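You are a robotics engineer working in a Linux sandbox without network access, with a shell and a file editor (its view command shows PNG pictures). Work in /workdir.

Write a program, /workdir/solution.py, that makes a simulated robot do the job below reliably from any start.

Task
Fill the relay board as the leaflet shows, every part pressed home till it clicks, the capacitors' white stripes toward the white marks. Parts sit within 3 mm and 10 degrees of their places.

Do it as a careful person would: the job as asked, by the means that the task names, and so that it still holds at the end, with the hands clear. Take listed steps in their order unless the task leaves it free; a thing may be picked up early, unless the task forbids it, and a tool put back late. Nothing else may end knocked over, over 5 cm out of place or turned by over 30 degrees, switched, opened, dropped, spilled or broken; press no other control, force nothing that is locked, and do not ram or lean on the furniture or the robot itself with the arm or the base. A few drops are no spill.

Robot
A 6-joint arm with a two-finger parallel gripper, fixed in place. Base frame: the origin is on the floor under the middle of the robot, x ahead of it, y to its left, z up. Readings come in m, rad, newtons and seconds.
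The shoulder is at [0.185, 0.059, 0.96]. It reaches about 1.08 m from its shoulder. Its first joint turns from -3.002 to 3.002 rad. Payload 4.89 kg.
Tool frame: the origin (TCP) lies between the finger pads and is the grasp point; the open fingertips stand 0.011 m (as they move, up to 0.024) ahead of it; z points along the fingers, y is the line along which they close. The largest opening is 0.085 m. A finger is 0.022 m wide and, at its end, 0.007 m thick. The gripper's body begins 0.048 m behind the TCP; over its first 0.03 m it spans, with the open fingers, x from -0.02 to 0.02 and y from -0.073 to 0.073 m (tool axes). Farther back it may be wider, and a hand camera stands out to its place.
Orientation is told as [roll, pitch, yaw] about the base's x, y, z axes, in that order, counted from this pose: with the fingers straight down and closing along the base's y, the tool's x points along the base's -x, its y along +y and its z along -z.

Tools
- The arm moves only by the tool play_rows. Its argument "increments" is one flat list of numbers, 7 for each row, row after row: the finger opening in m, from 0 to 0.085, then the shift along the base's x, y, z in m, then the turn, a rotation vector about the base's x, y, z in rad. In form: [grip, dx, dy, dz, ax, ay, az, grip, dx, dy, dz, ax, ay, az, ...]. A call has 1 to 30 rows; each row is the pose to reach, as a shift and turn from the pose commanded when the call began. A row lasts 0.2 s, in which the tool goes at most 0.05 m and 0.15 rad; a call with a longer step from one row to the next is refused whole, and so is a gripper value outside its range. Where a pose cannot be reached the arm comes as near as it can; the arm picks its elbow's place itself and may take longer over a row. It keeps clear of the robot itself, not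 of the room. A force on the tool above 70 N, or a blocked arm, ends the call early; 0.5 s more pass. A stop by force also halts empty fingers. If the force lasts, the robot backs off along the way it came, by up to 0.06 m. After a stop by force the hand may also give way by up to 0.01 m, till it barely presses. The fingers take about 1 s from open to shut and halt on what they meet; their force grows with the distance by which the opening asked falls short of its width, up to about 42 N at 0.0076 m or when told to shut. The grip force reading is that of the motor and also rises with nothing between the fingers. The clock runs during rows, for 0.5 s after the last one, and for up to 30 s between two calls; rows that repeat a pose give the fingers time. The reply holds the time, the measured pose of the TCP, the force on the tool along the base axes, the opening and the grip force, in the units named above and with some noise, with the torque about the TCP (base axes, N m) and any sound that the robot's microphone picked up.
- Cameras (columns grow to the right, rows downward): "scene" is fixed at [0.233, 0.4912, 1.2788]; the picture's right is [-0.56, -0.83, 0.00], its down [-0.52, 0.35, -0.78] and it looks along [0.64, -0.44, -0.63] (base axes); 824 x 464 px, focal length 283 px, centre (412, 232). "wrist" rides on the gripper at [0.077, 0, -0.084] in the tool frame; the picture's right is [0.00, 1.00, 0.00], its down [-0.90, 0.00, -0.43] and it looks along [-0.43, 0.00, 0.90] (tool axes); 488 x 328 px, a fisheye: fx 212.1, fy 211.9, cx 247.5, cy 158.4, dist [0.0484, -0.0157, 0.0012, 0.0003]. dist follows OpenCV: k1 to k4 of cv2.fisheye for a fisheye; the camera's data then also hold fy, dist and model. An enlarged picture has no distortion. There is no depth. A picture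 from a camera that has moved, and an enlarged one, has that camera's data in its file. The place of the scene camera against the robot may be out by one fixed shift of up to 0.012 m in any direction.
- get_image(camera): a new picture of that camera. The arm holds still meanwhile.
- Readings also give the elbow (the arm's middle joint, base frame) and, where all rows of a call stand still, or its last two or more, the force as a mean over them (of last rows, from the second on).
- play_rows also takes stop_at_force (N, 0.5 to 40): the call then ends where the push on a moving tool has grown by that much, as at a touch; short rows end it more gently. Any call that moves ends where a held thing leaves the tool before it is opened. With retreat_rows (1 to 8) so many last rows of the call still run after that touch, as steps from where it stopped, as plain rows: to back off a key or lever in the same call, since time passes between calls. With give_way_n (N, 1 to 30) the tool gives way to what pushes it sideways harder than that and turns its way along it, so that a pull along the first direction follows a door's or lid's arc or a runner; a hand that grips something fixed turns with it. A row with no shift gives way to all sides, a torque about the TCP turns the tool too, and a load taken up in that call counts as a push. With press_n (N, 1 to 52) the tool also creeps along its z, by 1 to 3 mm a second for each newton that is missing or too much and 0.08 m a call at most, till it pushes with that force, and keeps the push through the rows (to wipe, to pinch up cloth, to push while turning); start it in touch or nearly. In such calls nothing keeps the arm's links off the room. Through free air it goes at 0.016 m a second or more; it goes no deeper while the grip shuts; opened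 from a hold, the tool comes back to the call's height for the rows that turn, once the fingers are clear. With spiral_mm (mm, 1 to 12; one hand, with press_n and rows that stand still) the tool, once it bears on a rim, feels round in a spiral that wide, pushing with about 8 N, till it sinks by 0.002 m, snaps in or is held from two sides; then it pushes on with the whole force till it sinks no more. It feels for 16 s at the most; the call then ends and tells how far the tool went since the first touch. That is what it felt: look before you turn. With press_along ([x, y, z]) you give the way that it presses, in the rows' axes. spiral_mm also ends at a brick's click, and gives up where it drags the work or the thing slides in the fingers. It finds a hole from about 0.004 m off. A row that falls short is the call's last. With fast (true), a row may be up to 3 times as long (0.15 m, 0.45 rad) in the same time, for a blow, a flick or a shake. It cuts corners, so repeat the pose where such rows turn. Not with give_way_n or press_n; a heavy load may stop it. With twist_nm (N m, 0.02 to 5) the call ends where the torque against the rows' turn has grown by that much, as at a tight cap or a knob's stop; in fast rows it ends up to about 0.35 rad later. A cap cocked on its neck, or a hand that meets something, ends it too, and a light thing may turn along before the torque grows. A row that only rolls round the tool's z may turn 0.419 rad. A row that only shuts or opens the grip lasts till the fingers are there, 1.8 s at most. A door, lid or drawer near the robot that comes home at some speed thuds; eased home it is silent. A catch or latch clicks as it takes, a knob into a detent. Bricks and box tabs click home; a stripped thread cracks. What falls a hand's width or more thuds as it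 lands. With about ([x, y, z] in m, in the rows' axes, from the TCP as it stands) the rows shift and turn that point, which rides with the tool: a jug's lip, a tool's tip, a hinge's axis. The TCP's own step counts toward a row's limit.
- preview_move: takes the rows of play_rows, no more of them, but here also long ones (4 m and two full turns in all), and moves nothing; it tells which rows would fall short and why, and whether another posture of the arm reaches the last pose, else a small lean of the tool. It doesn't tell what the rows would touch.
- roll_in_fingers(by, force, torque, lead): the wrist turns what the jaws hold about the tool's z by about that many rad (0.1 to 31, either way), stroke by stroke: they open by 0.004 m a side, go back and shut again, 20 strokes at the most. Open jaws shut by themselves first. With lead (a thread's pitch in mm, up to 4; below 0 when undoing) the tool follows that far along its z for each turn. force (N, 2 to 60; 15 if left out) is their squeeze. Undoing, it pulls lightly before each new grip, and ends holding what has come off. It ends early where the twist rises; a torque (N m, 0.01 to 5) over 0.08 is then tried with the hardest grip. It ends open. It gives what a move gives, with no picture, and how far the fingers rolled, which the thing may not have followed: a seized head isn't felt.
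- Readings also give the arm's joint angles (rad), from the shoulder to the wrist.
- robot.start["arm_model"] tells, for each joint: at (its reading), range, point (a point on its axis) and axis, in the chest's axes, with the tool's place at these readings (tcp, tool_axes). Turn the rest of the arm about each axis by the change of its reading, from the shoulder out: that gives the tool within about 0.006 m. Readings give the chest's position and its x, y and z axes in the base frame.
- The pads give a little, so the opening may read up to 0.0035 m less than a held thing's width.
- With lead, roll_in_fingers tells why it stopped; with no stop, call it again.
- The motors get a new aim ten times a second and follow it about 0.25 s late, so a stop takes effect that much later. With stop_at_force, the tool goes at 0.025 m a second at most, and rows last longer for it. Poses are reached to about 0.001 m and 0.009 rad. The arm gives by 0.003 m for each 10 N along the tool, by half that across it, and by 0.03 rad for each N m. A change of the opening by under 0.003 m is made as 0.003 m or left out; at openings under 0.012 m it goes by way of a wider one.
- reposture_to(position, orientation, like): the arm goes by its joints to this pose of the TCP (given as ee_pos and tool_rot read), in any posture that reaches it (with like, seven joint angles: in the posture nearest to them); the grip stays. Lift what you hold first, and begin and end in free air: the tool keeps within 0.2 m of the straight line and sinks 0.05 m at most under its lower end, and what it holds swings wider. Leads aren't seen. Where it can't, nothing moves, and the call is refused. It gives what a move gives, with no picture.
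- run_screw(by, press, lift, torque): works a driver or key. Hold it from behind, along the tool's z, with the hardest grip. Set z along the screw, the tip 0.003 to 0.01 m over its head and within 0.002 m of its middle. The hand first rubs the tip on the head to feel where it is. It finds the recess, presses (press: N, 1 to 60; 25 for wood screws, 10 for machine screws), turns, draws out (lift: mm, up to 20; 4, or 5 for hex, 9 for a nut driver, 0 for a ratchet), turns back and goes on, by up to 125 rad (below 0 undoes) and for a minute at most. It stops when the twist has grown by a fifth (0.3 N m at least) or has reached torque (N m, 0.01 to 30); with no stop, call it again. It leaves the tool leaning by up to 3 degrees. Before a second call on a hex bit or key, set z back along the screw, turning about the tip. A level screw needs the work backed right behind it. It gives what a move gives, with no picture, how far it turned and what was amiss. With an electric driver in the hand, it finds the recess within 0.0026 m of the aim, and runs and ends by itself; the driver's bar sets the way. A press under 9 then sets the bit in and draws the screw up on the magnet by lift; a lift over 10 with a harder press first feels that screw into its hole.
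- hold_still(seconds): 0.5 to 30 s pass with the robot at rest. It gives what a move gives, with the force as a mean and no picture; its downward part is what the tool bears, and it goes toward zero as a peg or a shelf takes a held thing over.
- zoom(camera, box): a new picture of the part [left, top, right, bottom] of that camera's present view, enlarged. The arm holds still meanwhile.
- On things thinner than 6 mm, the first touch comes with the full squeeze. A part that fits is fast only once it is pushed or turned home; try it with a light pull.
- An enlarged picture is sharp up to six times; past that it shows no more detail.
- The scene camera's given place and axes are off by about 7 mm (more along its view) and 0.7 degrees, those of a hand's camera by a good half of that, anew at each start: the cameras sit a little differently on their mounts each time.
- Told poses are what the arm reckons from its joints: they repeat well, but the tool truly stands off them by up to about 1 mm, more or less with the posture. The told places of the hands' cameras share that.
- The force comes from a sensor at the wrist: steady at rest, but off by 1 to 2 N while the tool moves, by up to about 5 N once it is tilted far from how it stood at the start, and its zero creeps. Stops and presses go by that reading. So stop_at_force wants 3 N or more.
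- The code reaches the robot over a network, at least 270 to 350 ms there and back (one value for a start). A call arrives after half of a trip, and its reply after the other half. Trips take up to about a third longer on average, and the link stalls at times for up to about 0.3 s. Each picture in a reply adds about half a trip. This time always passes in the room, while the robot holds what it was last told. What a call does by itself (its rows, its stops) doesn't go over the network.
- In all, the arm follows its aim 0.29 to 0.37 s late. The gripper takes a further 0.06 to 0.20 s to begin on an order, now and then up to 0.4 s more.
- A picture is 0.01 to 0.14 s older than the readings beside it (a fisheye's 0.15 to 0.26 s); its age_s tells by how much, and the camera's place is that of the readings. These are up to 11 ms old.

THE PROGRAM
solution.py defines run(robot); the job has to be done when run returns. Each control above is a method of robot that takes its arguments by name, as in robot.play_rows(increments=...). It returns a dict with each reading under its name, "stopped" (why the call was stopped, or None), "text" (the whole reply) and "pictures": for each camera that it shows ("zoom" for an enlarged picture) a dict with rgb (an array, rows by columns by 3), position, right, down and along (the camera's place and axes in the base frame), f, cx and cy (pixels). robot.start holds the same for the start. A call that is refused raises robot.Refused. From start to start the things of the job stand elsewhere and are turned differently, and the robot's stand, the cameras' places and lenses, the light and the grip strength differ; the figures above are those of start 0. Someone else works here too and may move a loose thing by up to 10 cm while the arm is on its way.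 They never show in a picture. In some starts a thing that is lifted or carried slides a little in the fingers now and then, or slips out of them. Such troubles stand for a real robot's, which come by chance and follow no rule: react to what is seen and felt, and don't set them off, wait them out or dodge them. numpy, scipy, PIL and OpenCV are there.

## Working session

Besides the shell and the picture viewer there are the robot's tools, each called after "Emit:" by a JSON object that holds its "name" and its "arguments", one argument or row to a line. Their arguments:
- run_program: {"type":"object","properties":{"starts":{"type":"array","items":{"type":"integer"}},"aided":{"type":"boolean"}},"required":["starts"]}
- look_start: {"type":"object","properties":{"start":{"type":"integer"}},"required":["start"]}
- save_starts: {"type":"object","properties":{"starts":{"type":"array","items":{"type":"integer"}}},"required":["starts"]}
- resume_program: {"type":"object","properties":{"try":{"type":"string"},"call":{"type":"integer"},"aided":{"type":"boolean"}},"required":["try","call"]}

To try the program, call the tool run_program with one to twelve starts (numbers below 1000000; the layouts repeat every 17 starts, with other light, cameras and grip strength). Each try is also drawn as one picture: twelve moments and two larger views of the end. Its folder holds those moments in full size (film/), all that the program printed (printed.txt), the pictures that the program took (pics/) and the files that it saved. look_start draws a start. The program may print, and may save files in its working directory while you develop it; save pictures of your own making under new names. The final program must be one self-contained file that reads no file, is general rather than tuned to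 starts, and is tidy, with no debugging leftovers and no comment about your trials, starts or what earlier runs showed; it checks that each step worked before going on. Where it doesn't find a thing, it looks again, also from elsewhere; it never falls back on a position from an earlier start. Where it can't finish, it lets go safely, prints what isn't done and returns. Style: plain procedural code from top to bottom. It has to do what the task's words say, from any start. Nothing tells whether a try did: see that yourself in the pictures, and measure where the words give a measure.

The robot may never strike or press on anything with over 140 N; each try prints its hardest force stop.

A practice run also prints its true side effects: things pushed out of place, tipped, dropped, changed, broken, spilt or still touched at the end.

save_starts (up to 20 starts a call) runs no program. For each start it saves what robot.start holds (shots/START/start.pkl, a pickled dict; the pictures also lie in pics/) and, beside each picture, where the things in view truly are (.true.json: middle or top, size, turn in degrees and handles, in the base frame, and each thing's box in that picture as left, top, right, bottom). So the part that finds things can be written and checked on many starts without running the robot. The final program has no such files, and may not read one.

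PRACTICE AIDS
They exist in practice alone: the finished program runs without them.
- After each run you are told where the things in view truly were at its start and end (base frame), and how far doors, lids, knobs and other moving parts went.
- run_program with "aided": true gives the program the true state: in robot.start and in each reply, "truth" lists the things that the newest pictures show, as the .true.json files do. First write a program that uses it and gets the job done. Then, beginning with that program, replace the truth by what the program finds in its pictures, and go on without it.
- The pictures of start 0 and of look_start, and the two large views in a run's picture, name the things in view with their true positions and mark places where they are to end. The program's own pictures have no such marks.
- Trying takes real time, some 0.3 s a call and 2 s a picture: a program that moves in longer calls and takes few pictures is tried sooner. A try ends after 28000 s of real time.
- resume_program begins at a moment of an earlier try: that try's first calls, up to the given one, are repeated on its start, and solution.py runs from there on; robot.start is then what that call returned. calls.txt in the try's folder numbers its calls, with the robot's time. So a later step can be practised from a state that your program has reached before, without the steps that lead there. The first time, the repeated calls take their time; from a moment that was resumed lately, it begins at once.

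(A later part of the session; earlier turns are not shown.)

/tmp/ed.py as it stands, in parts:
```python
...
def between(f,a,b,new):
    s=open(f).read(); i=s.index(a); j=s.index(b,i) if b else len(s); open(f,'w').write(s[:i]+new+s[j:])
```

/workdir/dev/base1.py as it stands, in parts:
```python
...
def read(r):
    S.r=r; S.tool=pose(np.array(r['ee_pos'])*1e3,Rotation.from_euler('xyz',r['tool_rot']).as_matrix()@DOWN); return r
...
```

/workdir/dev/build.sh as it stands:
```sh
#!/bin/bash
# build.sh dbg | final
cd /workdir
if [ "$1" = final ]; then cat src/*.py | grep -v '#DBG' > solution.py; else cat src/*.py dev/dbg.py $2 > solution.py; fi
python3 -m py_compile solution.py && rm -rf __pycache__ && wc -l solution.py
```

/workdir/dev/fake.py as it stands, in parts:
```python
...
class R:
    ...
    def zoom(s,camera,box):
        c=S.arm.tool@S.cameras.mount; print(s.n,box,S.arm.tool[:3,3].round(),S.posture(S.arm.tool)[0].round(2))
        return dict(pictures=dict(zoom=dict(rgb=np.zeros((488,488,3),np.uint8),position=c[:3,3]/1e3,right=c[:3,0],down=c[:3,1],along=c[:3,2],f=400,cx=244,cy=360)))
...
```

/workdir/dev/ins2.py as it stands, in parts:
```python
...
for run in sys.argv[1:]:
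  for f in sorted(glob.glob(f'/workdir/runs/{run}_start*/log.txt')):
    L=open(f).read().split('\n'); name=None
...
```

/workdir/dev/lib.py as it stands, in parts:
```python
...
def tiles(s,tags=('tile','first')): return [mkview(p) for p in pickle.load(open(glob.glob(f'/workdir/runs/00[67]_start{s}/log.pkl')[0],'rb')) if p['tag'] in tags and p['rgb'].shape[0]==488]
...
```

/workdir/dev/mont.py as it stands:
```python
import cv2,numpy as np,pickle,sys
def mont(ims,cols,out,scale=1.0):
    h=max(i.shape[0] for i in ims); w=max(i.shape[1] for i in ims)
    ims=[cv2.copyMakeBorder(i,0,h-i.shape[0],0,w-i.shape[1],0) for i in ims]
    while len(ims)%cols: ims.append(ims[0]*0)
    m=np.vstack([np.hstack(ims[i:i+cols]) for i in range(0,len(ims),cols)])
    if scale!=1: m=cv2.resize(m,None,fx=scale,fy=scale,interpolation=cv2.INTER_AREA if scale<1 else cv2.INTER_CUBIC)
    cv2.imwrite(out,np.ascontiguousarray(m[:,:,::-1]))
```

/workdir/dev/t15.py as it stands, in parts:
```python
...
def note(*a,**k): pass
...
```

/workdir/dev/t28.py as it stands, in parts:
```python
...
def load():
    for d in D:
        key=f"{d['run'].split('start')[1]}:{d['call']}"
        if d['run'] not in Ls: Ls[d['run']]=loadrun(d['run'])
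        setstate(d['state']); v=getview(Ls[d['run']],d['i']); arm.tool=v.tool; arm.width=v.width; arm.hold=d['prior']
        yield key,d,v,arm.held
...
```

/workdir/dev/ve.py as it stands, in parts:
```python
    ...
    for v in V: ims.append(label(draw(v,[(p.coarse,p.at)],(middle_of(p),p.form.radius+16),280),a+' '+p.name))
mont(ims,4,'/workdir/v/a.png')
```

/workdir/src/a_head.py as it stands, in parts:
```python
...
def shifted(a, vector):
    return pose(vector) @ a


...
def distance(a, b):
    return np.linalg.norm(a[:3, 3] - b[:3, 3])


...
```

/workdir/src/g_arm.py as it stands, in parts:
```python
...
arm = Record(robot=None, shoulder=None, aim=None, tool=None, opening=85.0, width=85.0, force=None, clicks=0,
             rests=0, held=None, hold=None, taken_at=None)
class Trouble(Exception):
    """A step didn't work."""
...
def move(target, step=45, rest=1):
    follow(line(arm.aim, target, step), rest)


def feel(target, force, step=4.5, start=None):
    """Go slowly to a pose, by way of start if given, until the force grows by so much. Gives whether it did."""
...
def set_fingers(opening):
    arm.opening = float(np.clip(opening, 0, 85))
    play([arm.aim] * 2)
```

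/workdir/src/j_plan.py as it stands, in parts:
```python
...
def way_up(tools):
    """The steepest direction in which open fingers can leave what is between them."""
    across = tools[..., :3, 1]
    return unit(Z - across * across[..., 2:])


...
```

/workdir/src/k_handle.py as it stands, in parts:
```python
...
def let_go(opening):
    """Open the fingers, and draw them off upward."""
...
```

```bash
cd /workdir; for s in 2000 2001 2002 2003 2004 2005 2006 2007; do echo "== $s clicks $(grep -c 'heard.*\(snap\|click\)' runs/022_start$s/log.txt)"; grep -E 'TROUBLE|LOOK AGAIN|stopped|reposture|short|has moved|survey|suspect|push |aside' runs/022_start$s/log.txt | cut -c1-150; grep heard runs/022_start$s/log.txt | grep -v 'snap\|click' | cut -c1-120; done; ls runs/022_start2000 runs/022_start2000/film
```

```text
== 2000 clicks 18
32 survey []
== 2001 clicks 18
32 survey []
39 TROUBLE orange relay it is no longer where it was 
51 suspect orange relay 1.72 [-511.66 -41.38 11.55]
256 TROUBLE fuse cover the fingers didn't close on it 
== 2002 clicks 18
32 survey []
199 TROUBLE yellow fuse it didn't go in 
== 2003 clicks 18
34 survey ['orange relay']
76 TROUBLE blue relay a finger came down on something 
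146 suspect orange relay 0.47 [-80.77 -119.21 18.72]
== 2004 clicks 18
32 survey []
== 2005 clicks 18
32 survey []
73 stopped stopped in row 8: the held thing left the tool; the commanded pose is now the measured one
73 TROUBLE blue relay it slipped out of the fingers 
80 suspect blue relay 2.12 [-83.65 151.33 10.92]
179 TROUBLE green fuse the fingers didn't close on it 
190 TROUBLE green fuse the fingers didn't close on it 
252 short [41.04 -0.22 -25.85 -0.00 -0.00 0.00] [-0.94 -0.81 0.68 -2.64] [-0.944, 0.696, 0.0, 2.728, 4.236, 0.895, 2.639]
252 TROUBLE blue fuse the arm fell short 
383 stopped stopped in row 6: the held thing left the tool; the commanded pose is now the measured one
383 TROUBLE timer it slipped out of the fingers 
390 suspect timer 1.64 [430.97 28.26 8.60]
411 stopped stopped in row 21: the held thing left the tool; the commanded pose is now the measured one
411 TROUBLE timer it slipped out of the fingers 
418 suspect timer 0.92 [168.13 82.51 7.58]
== 2006 clicks 18
32 survey []
62 TROUBLE orange relay it didn't go in 
197 TROUBLE green fuse the fingers didn't close on it 
210 stopped stopped in row 7: the held thing left the tool; the commanded pose is now the measured one
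210 TROUBLE green fuse it slipped out of the fingers 
219 suspect green fuse 2.09 [-257.97 247.42 5.34]
231 TROUBLE green fuse the fingers didn't close on it 
282 LOOK AGAIN
302 has moved green fuse [23.51 -0.37 -0.58]
308 LEG green fuse push 82.47 False 85.00
310 push touch False 0.47 [1.50 0.30 -0.90]
395 TROUBLE heat sink it doesn't click; it may be upside down 
== 2007 clicks 18
32 survey []
97 stopped stopped in row 18: the held thing left the tool; the commanded pose is now the measured one
97 TROUBLE blue relay it slipped out of the fingers 
104 suspect blue relay 1.28 [-201.92 -105.57 11.49]
114 TROUBLE blue relay it is no longer where it was 
126 suspect blue relay 1.83 [-157.95 -164.97 11.21]
271 TROUBLE heat sink it doesn't click; it may be upside down 
307 stopped stopped in row 7: the held thing left the tool; the commanded pose is now the measured one
307 TROUBLE capacitor it slipped out of the fingers 
315 suspect capacitor 1.61 [292.69 -98.54 12.07]
97 heard thud
runs/022_start2000:
calls.txt
film
film.png
log.pkl
log.txt
pics
printed.txt
solution.py

runs/022_start2000/film:
00_0s.png
01_56s.png
02_111s.png
03_162s.png
04_206s.png
05_301s.png
06_380s.png
07_538s.png
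08_668s.png
09_929s.png
10_1089s.png
11_1256s.png
```

View /workdir/runs/022_start2000/film.png

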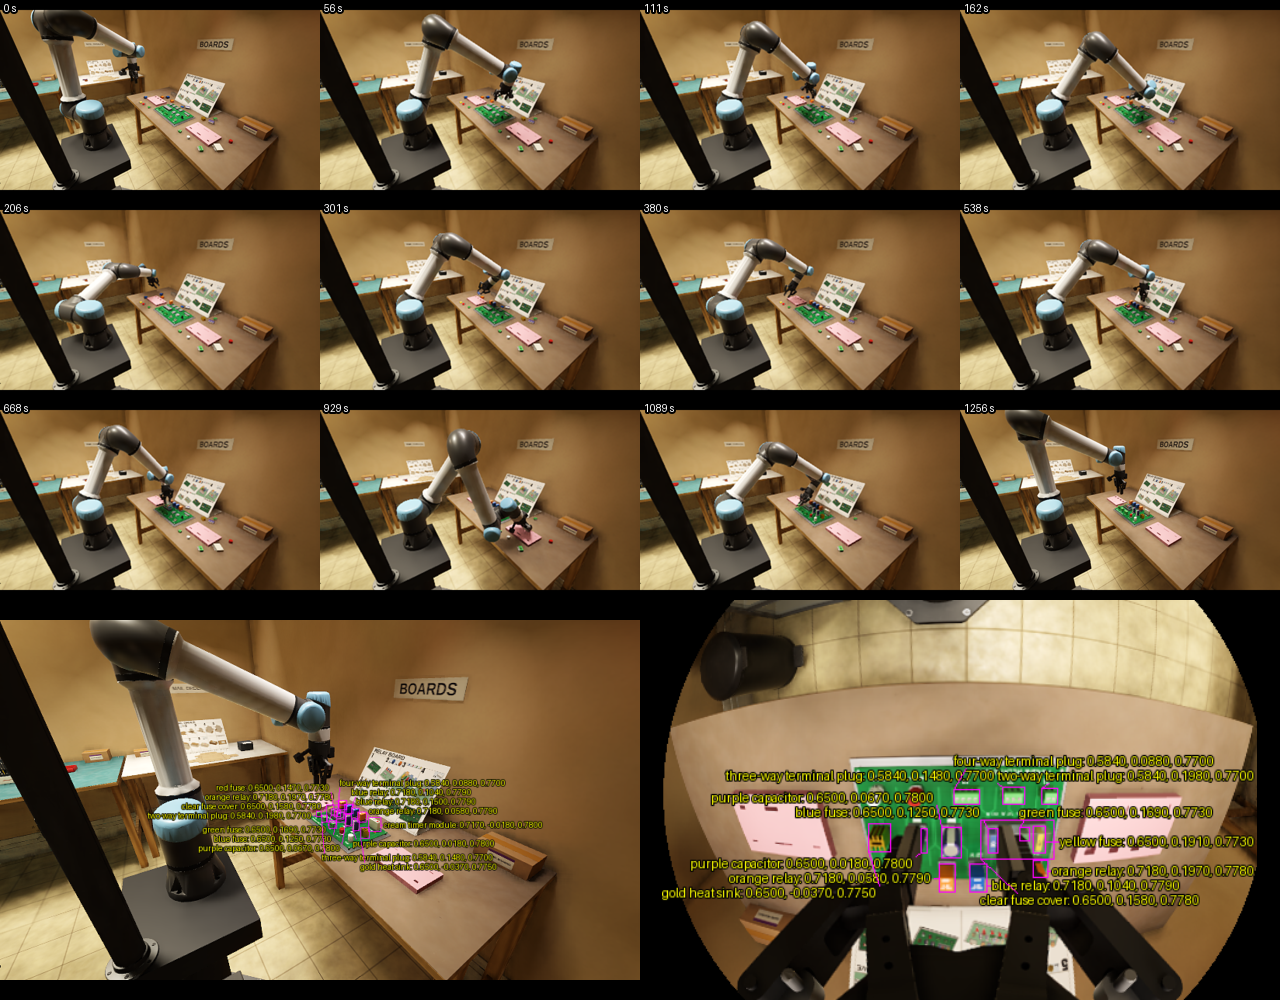

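```bash
cd /workdir && ls runs/022_start2000/pics | tail -12; ls runs/022_start2000/pics | wc -l; du -sh runs; df -h /workdir | tail -1; sed -n 1,60p dev/lib.py
```

```text
468_zoom.json
468_zoom.png
477_zoom.json
477_zoom.png
479_zoom.json
479_zoom.png
481_zoom.json
481_zoom.png
486_zoom.json
486_zoom.png
487_zoom.json
487_zoom.png
256
4.0G	runs
/dev/vda        252G  5.5G   76G   7% /
import sys,glob,pickle,time,json; sys.path.insert(0,'/workdir/dev')
from mont import mont
for _f in sorted(glob.glob('/workdir/src/*.py')): exec(compile(open(_f).read(),_f,'exec'),globals())
np.set_printoptions(precision=2,suppress=True,linewidth=170)
def oldview(p,cal=np.zeros(6)):
    cam=pose(np.array(p['position'])*1e3,Rotation.from_matrix(np.array([p['right'],p['down'],p['along']]).T).as_matrix())
    tool=pose(np.array(p['ee_pos'])*1e3,Rotation.from_euler('xyz',p['tool_rot']).as_matrix()@np.diag([-1.,1,-1]))
    return Record(rgb=p['rgb'],smooth=cv2.GaussianBlur(p['rgb'].astype(np.float32),(0,0),0.8),told=cam,camera=nudged(cam,cal),f=p['f'],centre=np.array([p['cx'],p['cy']])-0.5,hand=[],tool=tool,opening=p['grip']*1e3,tag=p['tag'])
CAL0=np.array([-3.77,-0.16,4.88,-8.89e-3,8.14e-3,0.68e-3])
def draw(view,things,crop=None,size=None,gain=True):
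    im=view.rgb.astype(np.float32); k=1; o=np.zeros(2)
    if crop is not None:
        c,d=project(view,np.array(crop[0],float)); h=crop[1]*view.f/d; k=size/(2*h); o=c-h
        im=cv2.warpAffine(im,np.array([[k,0,-o[0]*k],[0,k,-o[1]*k]]),(size,size),flags=cv2.INTER_CUBIC)
    if gain: im=im*min(3,230/max(np.percentile(im,98),1))
    im=np.ascontiguousarray(np.clip(im,0,255).astype(np.uint8))
    for form,at in things:
        i,P,_,_,_=seen_edges(form,apply(inverse(at),view.camera[:3,3]))
        for u in (project(view,apply(at,P))[0]-o)*k: cv2.circle(im,(int(u[0]*16),int(u[1]*16)),12,(0,255,255),-1,cv2.LINE_AA,4)
    return im
def measure(make,x0,insts,reaches=(2,1.5,1,0.7,0.5,0.4,0.4),freeviews=0.1,fixpose=False,step=1.5):
    """insts: list of [pose,views]; fits dims + poses + small per-view camera corrections"""
    names=list(x0); x=np.array([x0[n] for n in names],float)
    for reach in reaches:
        form=shape(make(**dict(zip(names,x))),step); Fs=[]
        for j in range(len(x)):
            for e in (1e-4,-1e-4):
                y=x.copy(); y[j]+=e; g=shape(make(**dict(zip(names,y))),step)
                if len(g.edges)==len(form.edges): break
            Fs.append((g.edges-form.edges)/e)
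        nv=sum(len(i[1]) for i in insts); n=len(x)+6*len(insts)+6*nv; R=[];E=[];W=[]; c=len(x)+6*len(insts); pull=np.zeros(n); cs=[]
        for ii,(at,views) in enumerate(insts):
            for v in views:
                if not hasattr(v,'cam0'): v.cam0=v.camera.copy()
                pull[c:c+6]=twist_between(v.camera,v.cam0); cs.append((v,c))
                m=match_edges(form,at,v,reach)
                if m:
                    i,_,_,out,_=seen_edges(form,apply(inverse(at),v.camera[:3,3])); out=out[np.searchsorted(i,m.index)]
                    nl=m.normal@at[:3,:3]; r=np.zeros((len(nl),n))
                    for j,F in enumerate(Fs): r[:,j]=((F[m.index,:3]+F[m.index,12:13]*out)*nl).sum(1)
                    r[:,len(x)+6*ii:len(x)+6*ii+6]=np.c_[nl,np.cross(m.local,nl)]
                    nc=m.normal@v.camera[:3,:3]; pc=apply(inverse(v.camera),m.world)
                    r[:,c:c+6]=-np.c_[nc,np.cross(pc,nc)]
                    R.append(r);E.append(m.error);W.append(m.weight)
                c+=6
        R=np.vstack(R);E=np.concatenate(E);W=np.concatenate(W)
        K=np.diag(np.r_[np.full(len(x),0.3),np.tile([1e-2]*3+[1]*3,len(insts))*(1e9 if fixpose else 1),np.tile(np.r_[[1]*3,[2e5]*3]*(0.5/freeviews)**2,nv)])
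        s=solve(R,E,W,0.5*reach,K,pull); x+=s[:len(x)]
        for ii in range(len(insts)): insts[ii][0]=nudged(insts[ii][0],s[len(x)+6*ii:len(x)+6*ii+6])
        for v,c in cs: v.camera=nudged(v.camera,s[c:c+6])
    print(' '.join(f'{a}={b:.2f}' for a,b in zip(names,x)),'| med',np.median(abs(E[W>.3])).round(3))
    return dict(zip(names,x)),shape(make(**dict(zip(names,x))),step)
def mkview(p,err=np.eye(4),source='wrist'):
    v=oldview(p); v.camera=v.told@err; v.maps={}; v.source=source
    if source=='wrist': v.hand=[(shape(fingers(v.opening),99),v.tool)]
    return v
def startview(s):
    p=dict(pickle.load(open(f'/workdir/shots/{s}/start.pkl','rb'))['pictures']['scene'],ee_pos=[0,0,0],tool_rot=[0,0,0],grip=0,tag='scene'); return mkview(p,source='scene')
def tiles(s,tags=('tile','first')): return [mkview(p) for p in pickle.load(open(glob.glob(f'/workdir/runs/00[67]_start{s}/log.pkl')[0],'rb')) if p['tag'] in tags and p['rgb'].shape[0]==488]
def unslim(d,err):
```

```bash
cd /workdir && cat > dev/endpics.py <<'EOF'
# endpics.py RUN : montage of the zoom pictures that show the board late in each try (every knob host view and the last host view)
import sys,glob,cv2,numpy as np
run=sys.argv[1]; tiles=[]
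for d in sorted(glob.glob(f'/workdir/runs/{run}_start*')):
    ps=sorted(glob.glob(d+'/pics/*zoom.png'),key=lambda p:int(p.split('/')[-1].split('_')[0]))
    im=cv2.resize(cv2.imread(ps[-1]),(400,400),interpolation=cv2.INTER_AREA).astype(np.float32)
    im=np.clip(im*min(3,235/np.percentile(im,98)),0,255).astype(np.uint8)
    cv2.putText(im,d.split('start')[1],(5,20),0,0.7,(0,255,255),2); tiles.append(im)
while len(tiles)%4: tiles.append(tiles[0]*0)
cv2.imwrite('/workdir/v/a.png',np.vstack([np.hstack(tiles[i:i+4]) for i in range(0,len(tiles),4)]))
EOF
python3 dev/endpics.py 022; python3 -c "
import cv2; print(cv2.imread('/workdir/runs/022_start2000/film/11_1256s.png').shape)"
```

```text
(400, 640, 3)
```

View /workdir/v/a.png

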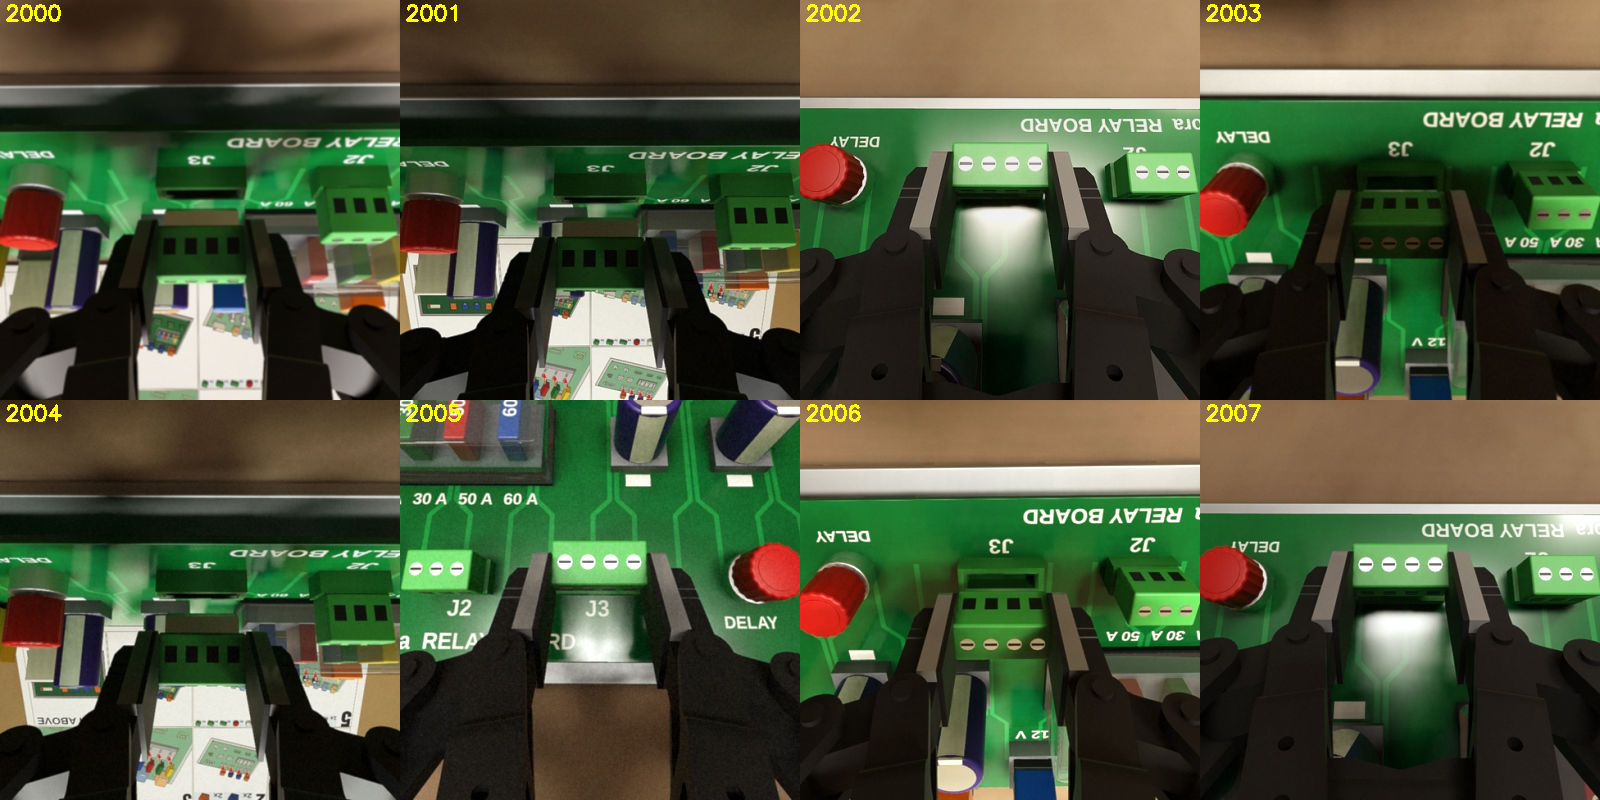

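```bash
cd /workdir; ls start0/pics shots/0/ shots/0/pics 2>/dev/null; python3 -c "
import json
d=json.load(open('/workdir/shots/0/pics/000_scene.true.json'))
print(type(d)); print(json.dumps(d)[:1800])"
```

```text
shots/0/:
pics
start.pkl

shots/0/pics:
000_scene.json
000_scene.png
000_scene.true.json
000_wrist.json
000_wrist.png
000_wrist.true.json

start0/pics:
000_scene.json
000_scene.png
000_wrist.json
000_wrist.png
<class 'dict'>
{"time_s": 0.0, "things": [{"name": "orange relay", "centre": [0.572, 0.374, 0.751], "size": [0.022, 0.028, 0.043], "yaw": 124.0, "tilt": 90, "foot_top_z": [0.74, 0.762], "box": [360, 318, 375, 341]}, {"name": "blue relay", "centre": [0.76, 0.286, 0.751], "size": [0.022, 0.028, 0.043], "yaw": 132.0, "tilt": 90, "foot_top_z": [0.74, 0.762], "box": [356, 253, 371, 270]}, {"name": "blue relay", "centre": [0.714, 0.492, 0.751], "size": [0.022, 0.028, 0.043], "yaw": -43.0, "tilt": 90, "foot_top_z": [0.74, 0.762], "box": [282, 298, 302, 320]}, {"name": "orange relay", "centre": [0.777, 0.162, 0.754], "size": [0.022, 0.028, 0.043], "yaw": 0.0, "tilt": 85, "foot_top_z": [0.739, 0.768], "box": [392, 234, 407, 246]}, {"name": "cream timer module", "centre": [0.762, -0.366, 0.748], "size": [0.05, 0.016, 0.046], "yaw": -153.0, "tilt": 90, "foot_top_z": [0.74, 0.756], "box": [513, 185, 529, 196]}, {"name": "yellow fuse", "centre": [0.621, 0.442, 0.744], "size": [0.009, 0.029, 0.033], "yaw": 110.0, "tilt": 90, "foot_top_z": [0.74, 0.749], "box": [320, 321, 340, 339]}, {"name": "green fuse", "centre": [0.896, 0.286, 0.744], "size": [0.009, 0.029, 0.033], "yaw": 54.0, "tilt": 90, "foot_top_z": [0.74, 0.749], "box": [337, 232, 350, 240]}, {"name": "red fuse", "centre": [0.502, 0.46, 0.744], "size": [0.009, 0.029, 0.033], "yaw": 15.0, "tilt": 90, "foot_top_z":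 [0.74, 0.749], "box": [334, 372, 356, 396]}, {"name": "blue fuse", "centre": [0.798, 0.236, 0.744], "size": [0.009, 0.029, 0.033], "yaw": 46.0, "tilt": 90, "foot_top_z": [0.74, 0.749], "box": [367, 243, 381, 253]}, {"name": "clear fuse cover", "centre": [0.531, 0.268, 0.758], "size": [0.095, 0.041, 0.037], "yaw": -98.0, "tilt": 0, "foot_top_z": [0.74, 0.777], "box": [396, 298, 443, 336]}, {"name": "purple capacitor", "centre": [0.6
```

```bash
cd /workdir && cat dev/f.sh; echo; dev/f.sh 022 2006 186 335 | cut -c1-170
```

```text
#!/bin/bash
# f.sh RUN START from to [exclude regex]
awk -v a=$3 -v b=$4 '$1>=a && $1<=b' /workdir/runs/$1_start$2/log.txt | grep -vE "${5:-host|heard snap}" | cut -c1-${6:-125}

191 examine green fuse 2 1.16 0.35 0.73
191 LEG green fuse table 93.99 True 49.72
193 before grip 0.83 [0.41 -0.28 0.02 -0.32 -0.14 0.18]
195 gripped 32.90 21.30 [0.80 0.10 2.00] [-0.68 0.10 -1.26 -0.13 -0.26 -0.06]
197 TROUBLE green fuse the fingers didn't close on it 
203 examine green fuse 2 1.29 0.45 0.77
203 LEG green fuse table 90.00 False 44.90
207 before grip 0.86 [0.11 0.48 -0.24 -0.24 0.05 -0.14]
209 gripped 32.90 32.90 [0.80 -0.30 -0.80] [0.16 -0.41 0.22 0.07 -0.18 0.18]
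210 stopped stopped in row 7: the held thing left the tool; the commanded pose is now the measured one
210 TROUBLE green fuse it slipped out of the fingers 
219 suspect green fuse 2.09 [-257.97 247.42 5.34]
223 examine green fuse 2 1.38 0.56 0.78
223 LEG green fuse table 96.51 True 57.50
227 before grip 0.78 [0.17 -0.01 -0.27 0.12 0.32 0.20]
229 gripped 32.90 22.40 [-2.00 2.40 6.40] [0.47 1.06 -5.38 -0.08 0.07 0.06]
231 TROUBLE green fuse the fingers didn't close on it 
236 examine red fuse 2 1.59 0.69 0.78
236 LEG red fuse socket 50.00 False 41.00
238 before grip 0.79 [0.19 -0.21 -0.15 -0.03 0.32 -0.02]
240 gripped 29.00 29.00 [1.60 0.10 1.10] [0.19 -0.17 0.22 -0.08 -0.14 -0.26]
243 hold [0.72] [0.13 -0.09 -0.03 0.01 -0.03 0.01]
245 tried [-0.21 0.23 6.10] [-2.50 0.00 7.10] False 0
246 pushed [0.18 0.13 -0.24] [-6.50 1.00 26.10] False 1
247 relaxed [-2.20 0.40 9.60]
254 examine blue fuse 2 1.46 0.68 0.75
254 LEG blue fuse table 90.00 True 41.00
256 before grip 0.87 [0.01 -0.27 -0.20 -0.22 0.21 0.04]
258 gripped 29.00 29.00 [-0.20 -0.90 0.00] [0.30 0.28 0.44 -0.01 -0.08 0.01]
261 laid 0.25 [0.00 -0.40 0.60]
268 examine blue fuse 2 1.48 0.67 0.76
268 LEG blue fuse socket 50.00 False 41.00
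271 before grip 0.83 [0.29 0.32 -0.13 -0.08 0.32 -0.09]
273 gripped 29.00 29.00 [0.20 -0.60 -1.40] [-0.01 0.02 0.12 -0.26 -0.03 0.16]
276 hold [0.46 0.64] [-1.28 -0.09 -0.81 0.01 1.69 0.00]
278 tried [0.35 0.29 6.79] [-0.70 -0.30 7.70] False 0
279 pushed [0.51 0.04 -1.40] [-4.60 1.10 20.30] False 1
280 relaxed [-0.40 -0.80 9.50]
282 LOOK AGAIN
302 has moved green fuse [23.51 -0.37 -0.58]
308 examine green fuse 2 1.22 0.54 0.77
308 LEG green fuse push 82.47 False 85.00
310 push touch False 0.47 [1.50 0.30 -0.90]
311 shoved False [-53.33 53.23 0.27] [1.40 0.10 -0.60]
318 examine green fuse 2 1.34 0.49 0.78
318 LEG green fuse pocket 50.00 False 41.00
320 before grip 0.75 [0.20 0.31 -0.17 -0.21 0.27 -0.01]
322 gripped 29.00 29.00 [1.50 0.90 1.70] [0.19 -0.44 -0.06 0.22 -0.32 0.11]
325 hold [0.62] [0.38 -0.06 -0.08 0.01 -0.03 0.02]
327 pushed [-0.04 -0.14 -0.00] [1.30 1.40 2.30] 0
329 LEG green fuse socket 0.00 False 41.00
331 before grip 0.89 [0.08 -0.10 0.03 0.05 -0.09 0.12]
333 gripped 29.00 29.00 [0.30 0.20 0.30] [0.04 0.33 -0.12 -0.22 0.00 0.23]
```

```bash
cd /workdir && dev/f.sh 022 2005 168 275 'host\|hold\|relaxed\|heard' | cut -c1-170; echo; dev/f.sh 022 2001 246 270 | cut -c1-170
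```

```text
173 examine green fuse 2 1.41 0.55 0.72
173 LEG green fuse table 89.96 True 44.74
175 before grip 0.72 [0.08 0.18 -0.01 0.45 -0.11 -0.03]
177 gripped 32.90 21.60 [-1.10 0.00 4.20] [-0.04 0.09 -1.09 -0.12 0.15 -0.07]
179 TROUBLE green fuse the fingers didn't close on it 
184 examine green fuse 2 1.35 0.58 0.67
184 LEG green fuse table 90.00 False 44.90
186 before grip 0.78 [-0.01 -0.08 -0.16 -0.20 -0.11 -0.08]
188 gripped 32.90 21.30 [-0.80 0.70 6.00] [0.84 -0.48 -1.81 0.19 0.10 -0.08]
190 TROUBLE green fuse the fingers didn't close on it 
196 examine green fuse 2 1.31 0.49 0.67
196 LEG green fuse table 87.94 False 50.73
198 before grip 0.85 [-0.01 0.03 -0.19 0.04 0.02 0.06]
200 gripped 32.90 33.30 [0.00 0.70 0.70] [0.05 -0.62 0.25 0.25 -0.01 -0.02]
200 way out [-2.83 -2.83 0.00]
203 laid -0.01 [-1.10 0.90 2.10]
209 examine green fuse 2 1.43 0.63 0.72
209 LEG green fuse socket 50.00 False 41.00
212 before grip 0.77 [0.04 -0.22 0.07 0.01 -0.09 -0.07]
214 gripped 29.00 29.10 [0.20 0.40 1.30] [-0.16 0.08 -0.18 -0.05 0.09 -0.30]
217 hold [0.69] [0.38 -0.01 -0.12 0.01 0.17 0.01]
218 host 0.71 [0.29 0.21 -0.10 0.01 -0.05 0.11]
219 tried [-0.11 0.05 6.43] [-1.10 1.70 5.60] False 0
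220 heard snap
220 pushed [0.28 0.27 0.00] [-4.00 4.00 25.10] False 1
221 relaxed [-1.60 2.00 7.70]
228 examine red fuse 2 1.47 0.72 0.76
228 LEG red fuse socket 50.00 False 41.00
230 before grip 0.80 [0.19 0.20 -0.12 -0.08 0.53 -0.03]
232 gripped 29.00 29.10 [-1.80 0.70 2.30] [-0.23 0.16 0.18 -0.07 0.05 -0.13]
235 hold [0.73] [0.05 0.10 -0.01 -0.01 -0.14 -0.01]
236 host 0.73 [-0.11 0.01 0.02 -0.10 0.19 0.46]
237 tried [0.12 0.17 6.18] [-0.30 1.30 4.90] False 0
238 heard snap
238 pushed [0.72 0.33 -0.35] [-5.10 1.90 25.20] False 1
239 relaxed [-1.60 -0.20 6.70]
245 examine blue fuse 2 1.53 0.67 0.77
245 LEG blue fuse socket 45.00 True 41.00
248 before grip 0.89 [0.05 -0.10 -0.05 0.03 -0.00 0.03]
250 gripped 29.00 0.00 [-1.50 1.00 2.70] [40.96 0.09 -25.78 -0.15 -0.05 0.17]
252 short [41.04 -0.22 -25.85 -0.00 -0.00 0.00] [-0.94 -0.81 0.68 -2.64] [-0.944, 0.696, 0.0, 2.728, 4.236, 0.895, 2.639]
252 TROUBLE blue fuse the arm fell short 
258 examine blue fuse 2 1.54 0.69 0.78
258 LEG blue fuse table 90.00 False 41.00
260 before grip 0.87 [-0.11 0.19 0.04 -0.12 0.11 0.03]
262 gripped 29.00 29.10 [-0.60 1.00 1.60] [-0.80 -0.47 0.04 -0.04 0.16 -0.02]
262 way out [-2.83 2.83 0.00]
265 laid 0.25 [-0.80 1.20 2.50]
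272 examine blue fuse 2 1.40 0.63 0.73
272 LEG blue fuse socket 50.00 False 41.00
275 before grip 0.74 [-0.07 -0.35 0.17 -0.03 -0.13 0.01]

249 examine fuse cover 2 1.10 0.69 0.69
249 LEG fuse cover table 15.00 True 61.12
252 before grip 0.67 [-0.35 -0.06 0.24 -0.12 -0.18 -0.01]
254 gripped 40.90 43.60 [-0.80 0.90 2.20] [-0.01 -0.36 -0.79 0.24 -0.06 -0.12]
256 TROUBLE fuse cover the fingers didn't close on it 
262 examine fuse cover 2 0.99 0.26 0.71
262 LEG fuse cover table 15.00 False 58.91
264 before grip 0.75 [-0.28 -0.10 -0.46 -0.03 -0.26 -0.36]
266 gripped 40.90 43.20 [-1.70 0.40 -0.10] [0.21 0.32 -0.22 0.12 -0.02 -0.05]
268 laid -0.35 [-1.20 1.00 0.90]
```

```bash
cd /workdir && sed -n 42,66p src/k_handle.py && cat > dev/e_tmp.py <<'EOF'
exec(open('/workdir/dev/ed.py').read())
between('k_handle','    if feel(target, 5, start=shifted(target, 38 * way_up(target))):','    set_fingers(0)','''    touched = feel(target, 5, start=shifted(target, 38 * way_up(target)))
    if distance(arm.tool, target) > 4:
        note("touched", touched, arm.tool[2, 3] - target[2, 3], arm.force)  #DBG
        arm.aim = arm.tool
        let_go(leg.opening)
        raise Trouble("the fingers didn't get down to it")
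    if touched:
        move(shifted(arm.aim, 0.5 * way_up(target)))
''')
EOF
cat dev/ed.py
```

```text
        set_fingers(opening)
    move(shifted(arm.aim, 40 * way_up(arm.aim)), 15, 0)


def pick_up(part, leg, heights):
    target = come_over(part, leg)
    if feel(target, 5, start=shifted(target, 38 * way_up(target))):
        note("touched", arm.tool[2, 3] - target[2, 3], arm.force)  #DBG
        if distance(arm.aim, target) > 4:
            let_go(leg.opening)
            raise Trouble("a finger came down on something")
        move(shifted(arm.aim, 0.5 * way_up(target)))
    set_fingers(0)
    width = pad_face(part, nearest_side(part, leg.grip[:3, 1]))[0]
    note("gripped", width, arm.width, arm.force, twist_between(target, arm.tool) * [1, 1, 1, 57, 57, 57])  #DBG
    if not -4.5 < arm.width - width < 2.5:
        let_go(leg.opening)
        raise Trouble("the fingers didn't close on it")
    arm.held, arm.hold, arm.taken_at = part, between_pads(inverse(arm.tool) @ part.at, part), arm.tool
    out = way_out(part, heights)
    if out.any() and abs(part.at[2, 2]) < 0.7:
        note("way out", out)  #DBG
        feel(shifted(arm.aim, out + 0.5 * Z), 8)
        arm.taken_at = arm.tool

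def sub(f,a,b,n=1):
    s=open(f).read(); assert s.count(a)>=1,(f,a); assert n==0 or s.count(a)==n,(f,a,s.count(a)); open(f,'w').write(s.replace(a,b))
def between(f,a,b,new):
    s=open(f).read(); i=s.index(a); j=s.index(b,i) if b else len(s); open(f,'w').write(s[:i]+new+s[j:])
```

```bash
cd /workdir && sed -i "s#between('k_handle'#between('src/k_handle.py'#" dev/e_tmp.py && python3 dev/e_tmp.py && sed -n 46,60p src/k_handle.py && python3 - <<'EOF'
import glob,re,numpy as np
d=[]
for f in glob.glob('/workdir/runs/02[0-2]_start*/log.txt'):
    for l in open(f):
        if ' gripped ' in l:
            v=[float(x) for x in re.findall(r'-?\d+\.\d+',l)]
            d.append((np.linalg.norm(v[5:8]),v[1]-v[0]))
d=np.array(d); print(len(d),np.percentile(d[:,0],[50,90,99]),np.sort(d[:,0])[-8:].round(1))
EOF
dev/build.sh dbg
```

```text
def pick_up(part, leg, heights):
    target = come_over(part, leg)
    touched = feel(target, 5, start=shifted(target, 38 * way_up(target)))
    if distance(arm.tool, target) > 4:
        note("touched", touched, arm.tool[2, 3] - target[2, 3], arm.force)  #DBG
        arm.aim = arm.tool
        let_go(leg.opening)
        raise Trouble("the fingers didn't get down to it")
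    if touched:
        move(shifted(arm.aim, 0.5 * way_up(target)))
    set_fingers(0)
    width = pad_face(part, nearest_side(part, leg.grip[:3, 1]))[0]
    note("gripped", width, arm.width, arm.force, twist_between(target, arm.tool) * [1, 1, 1, 57, 57, 57])  #DBG
    if not -4.5 < arm.width - width < 2.5:
        let_go(leg.opening)
612 [0.44754882 0.72427865 1.57887278] [ 1.4  1.6  2.1  2.7  4.3  5.   5.5 48.4]
2022 solution.py
```

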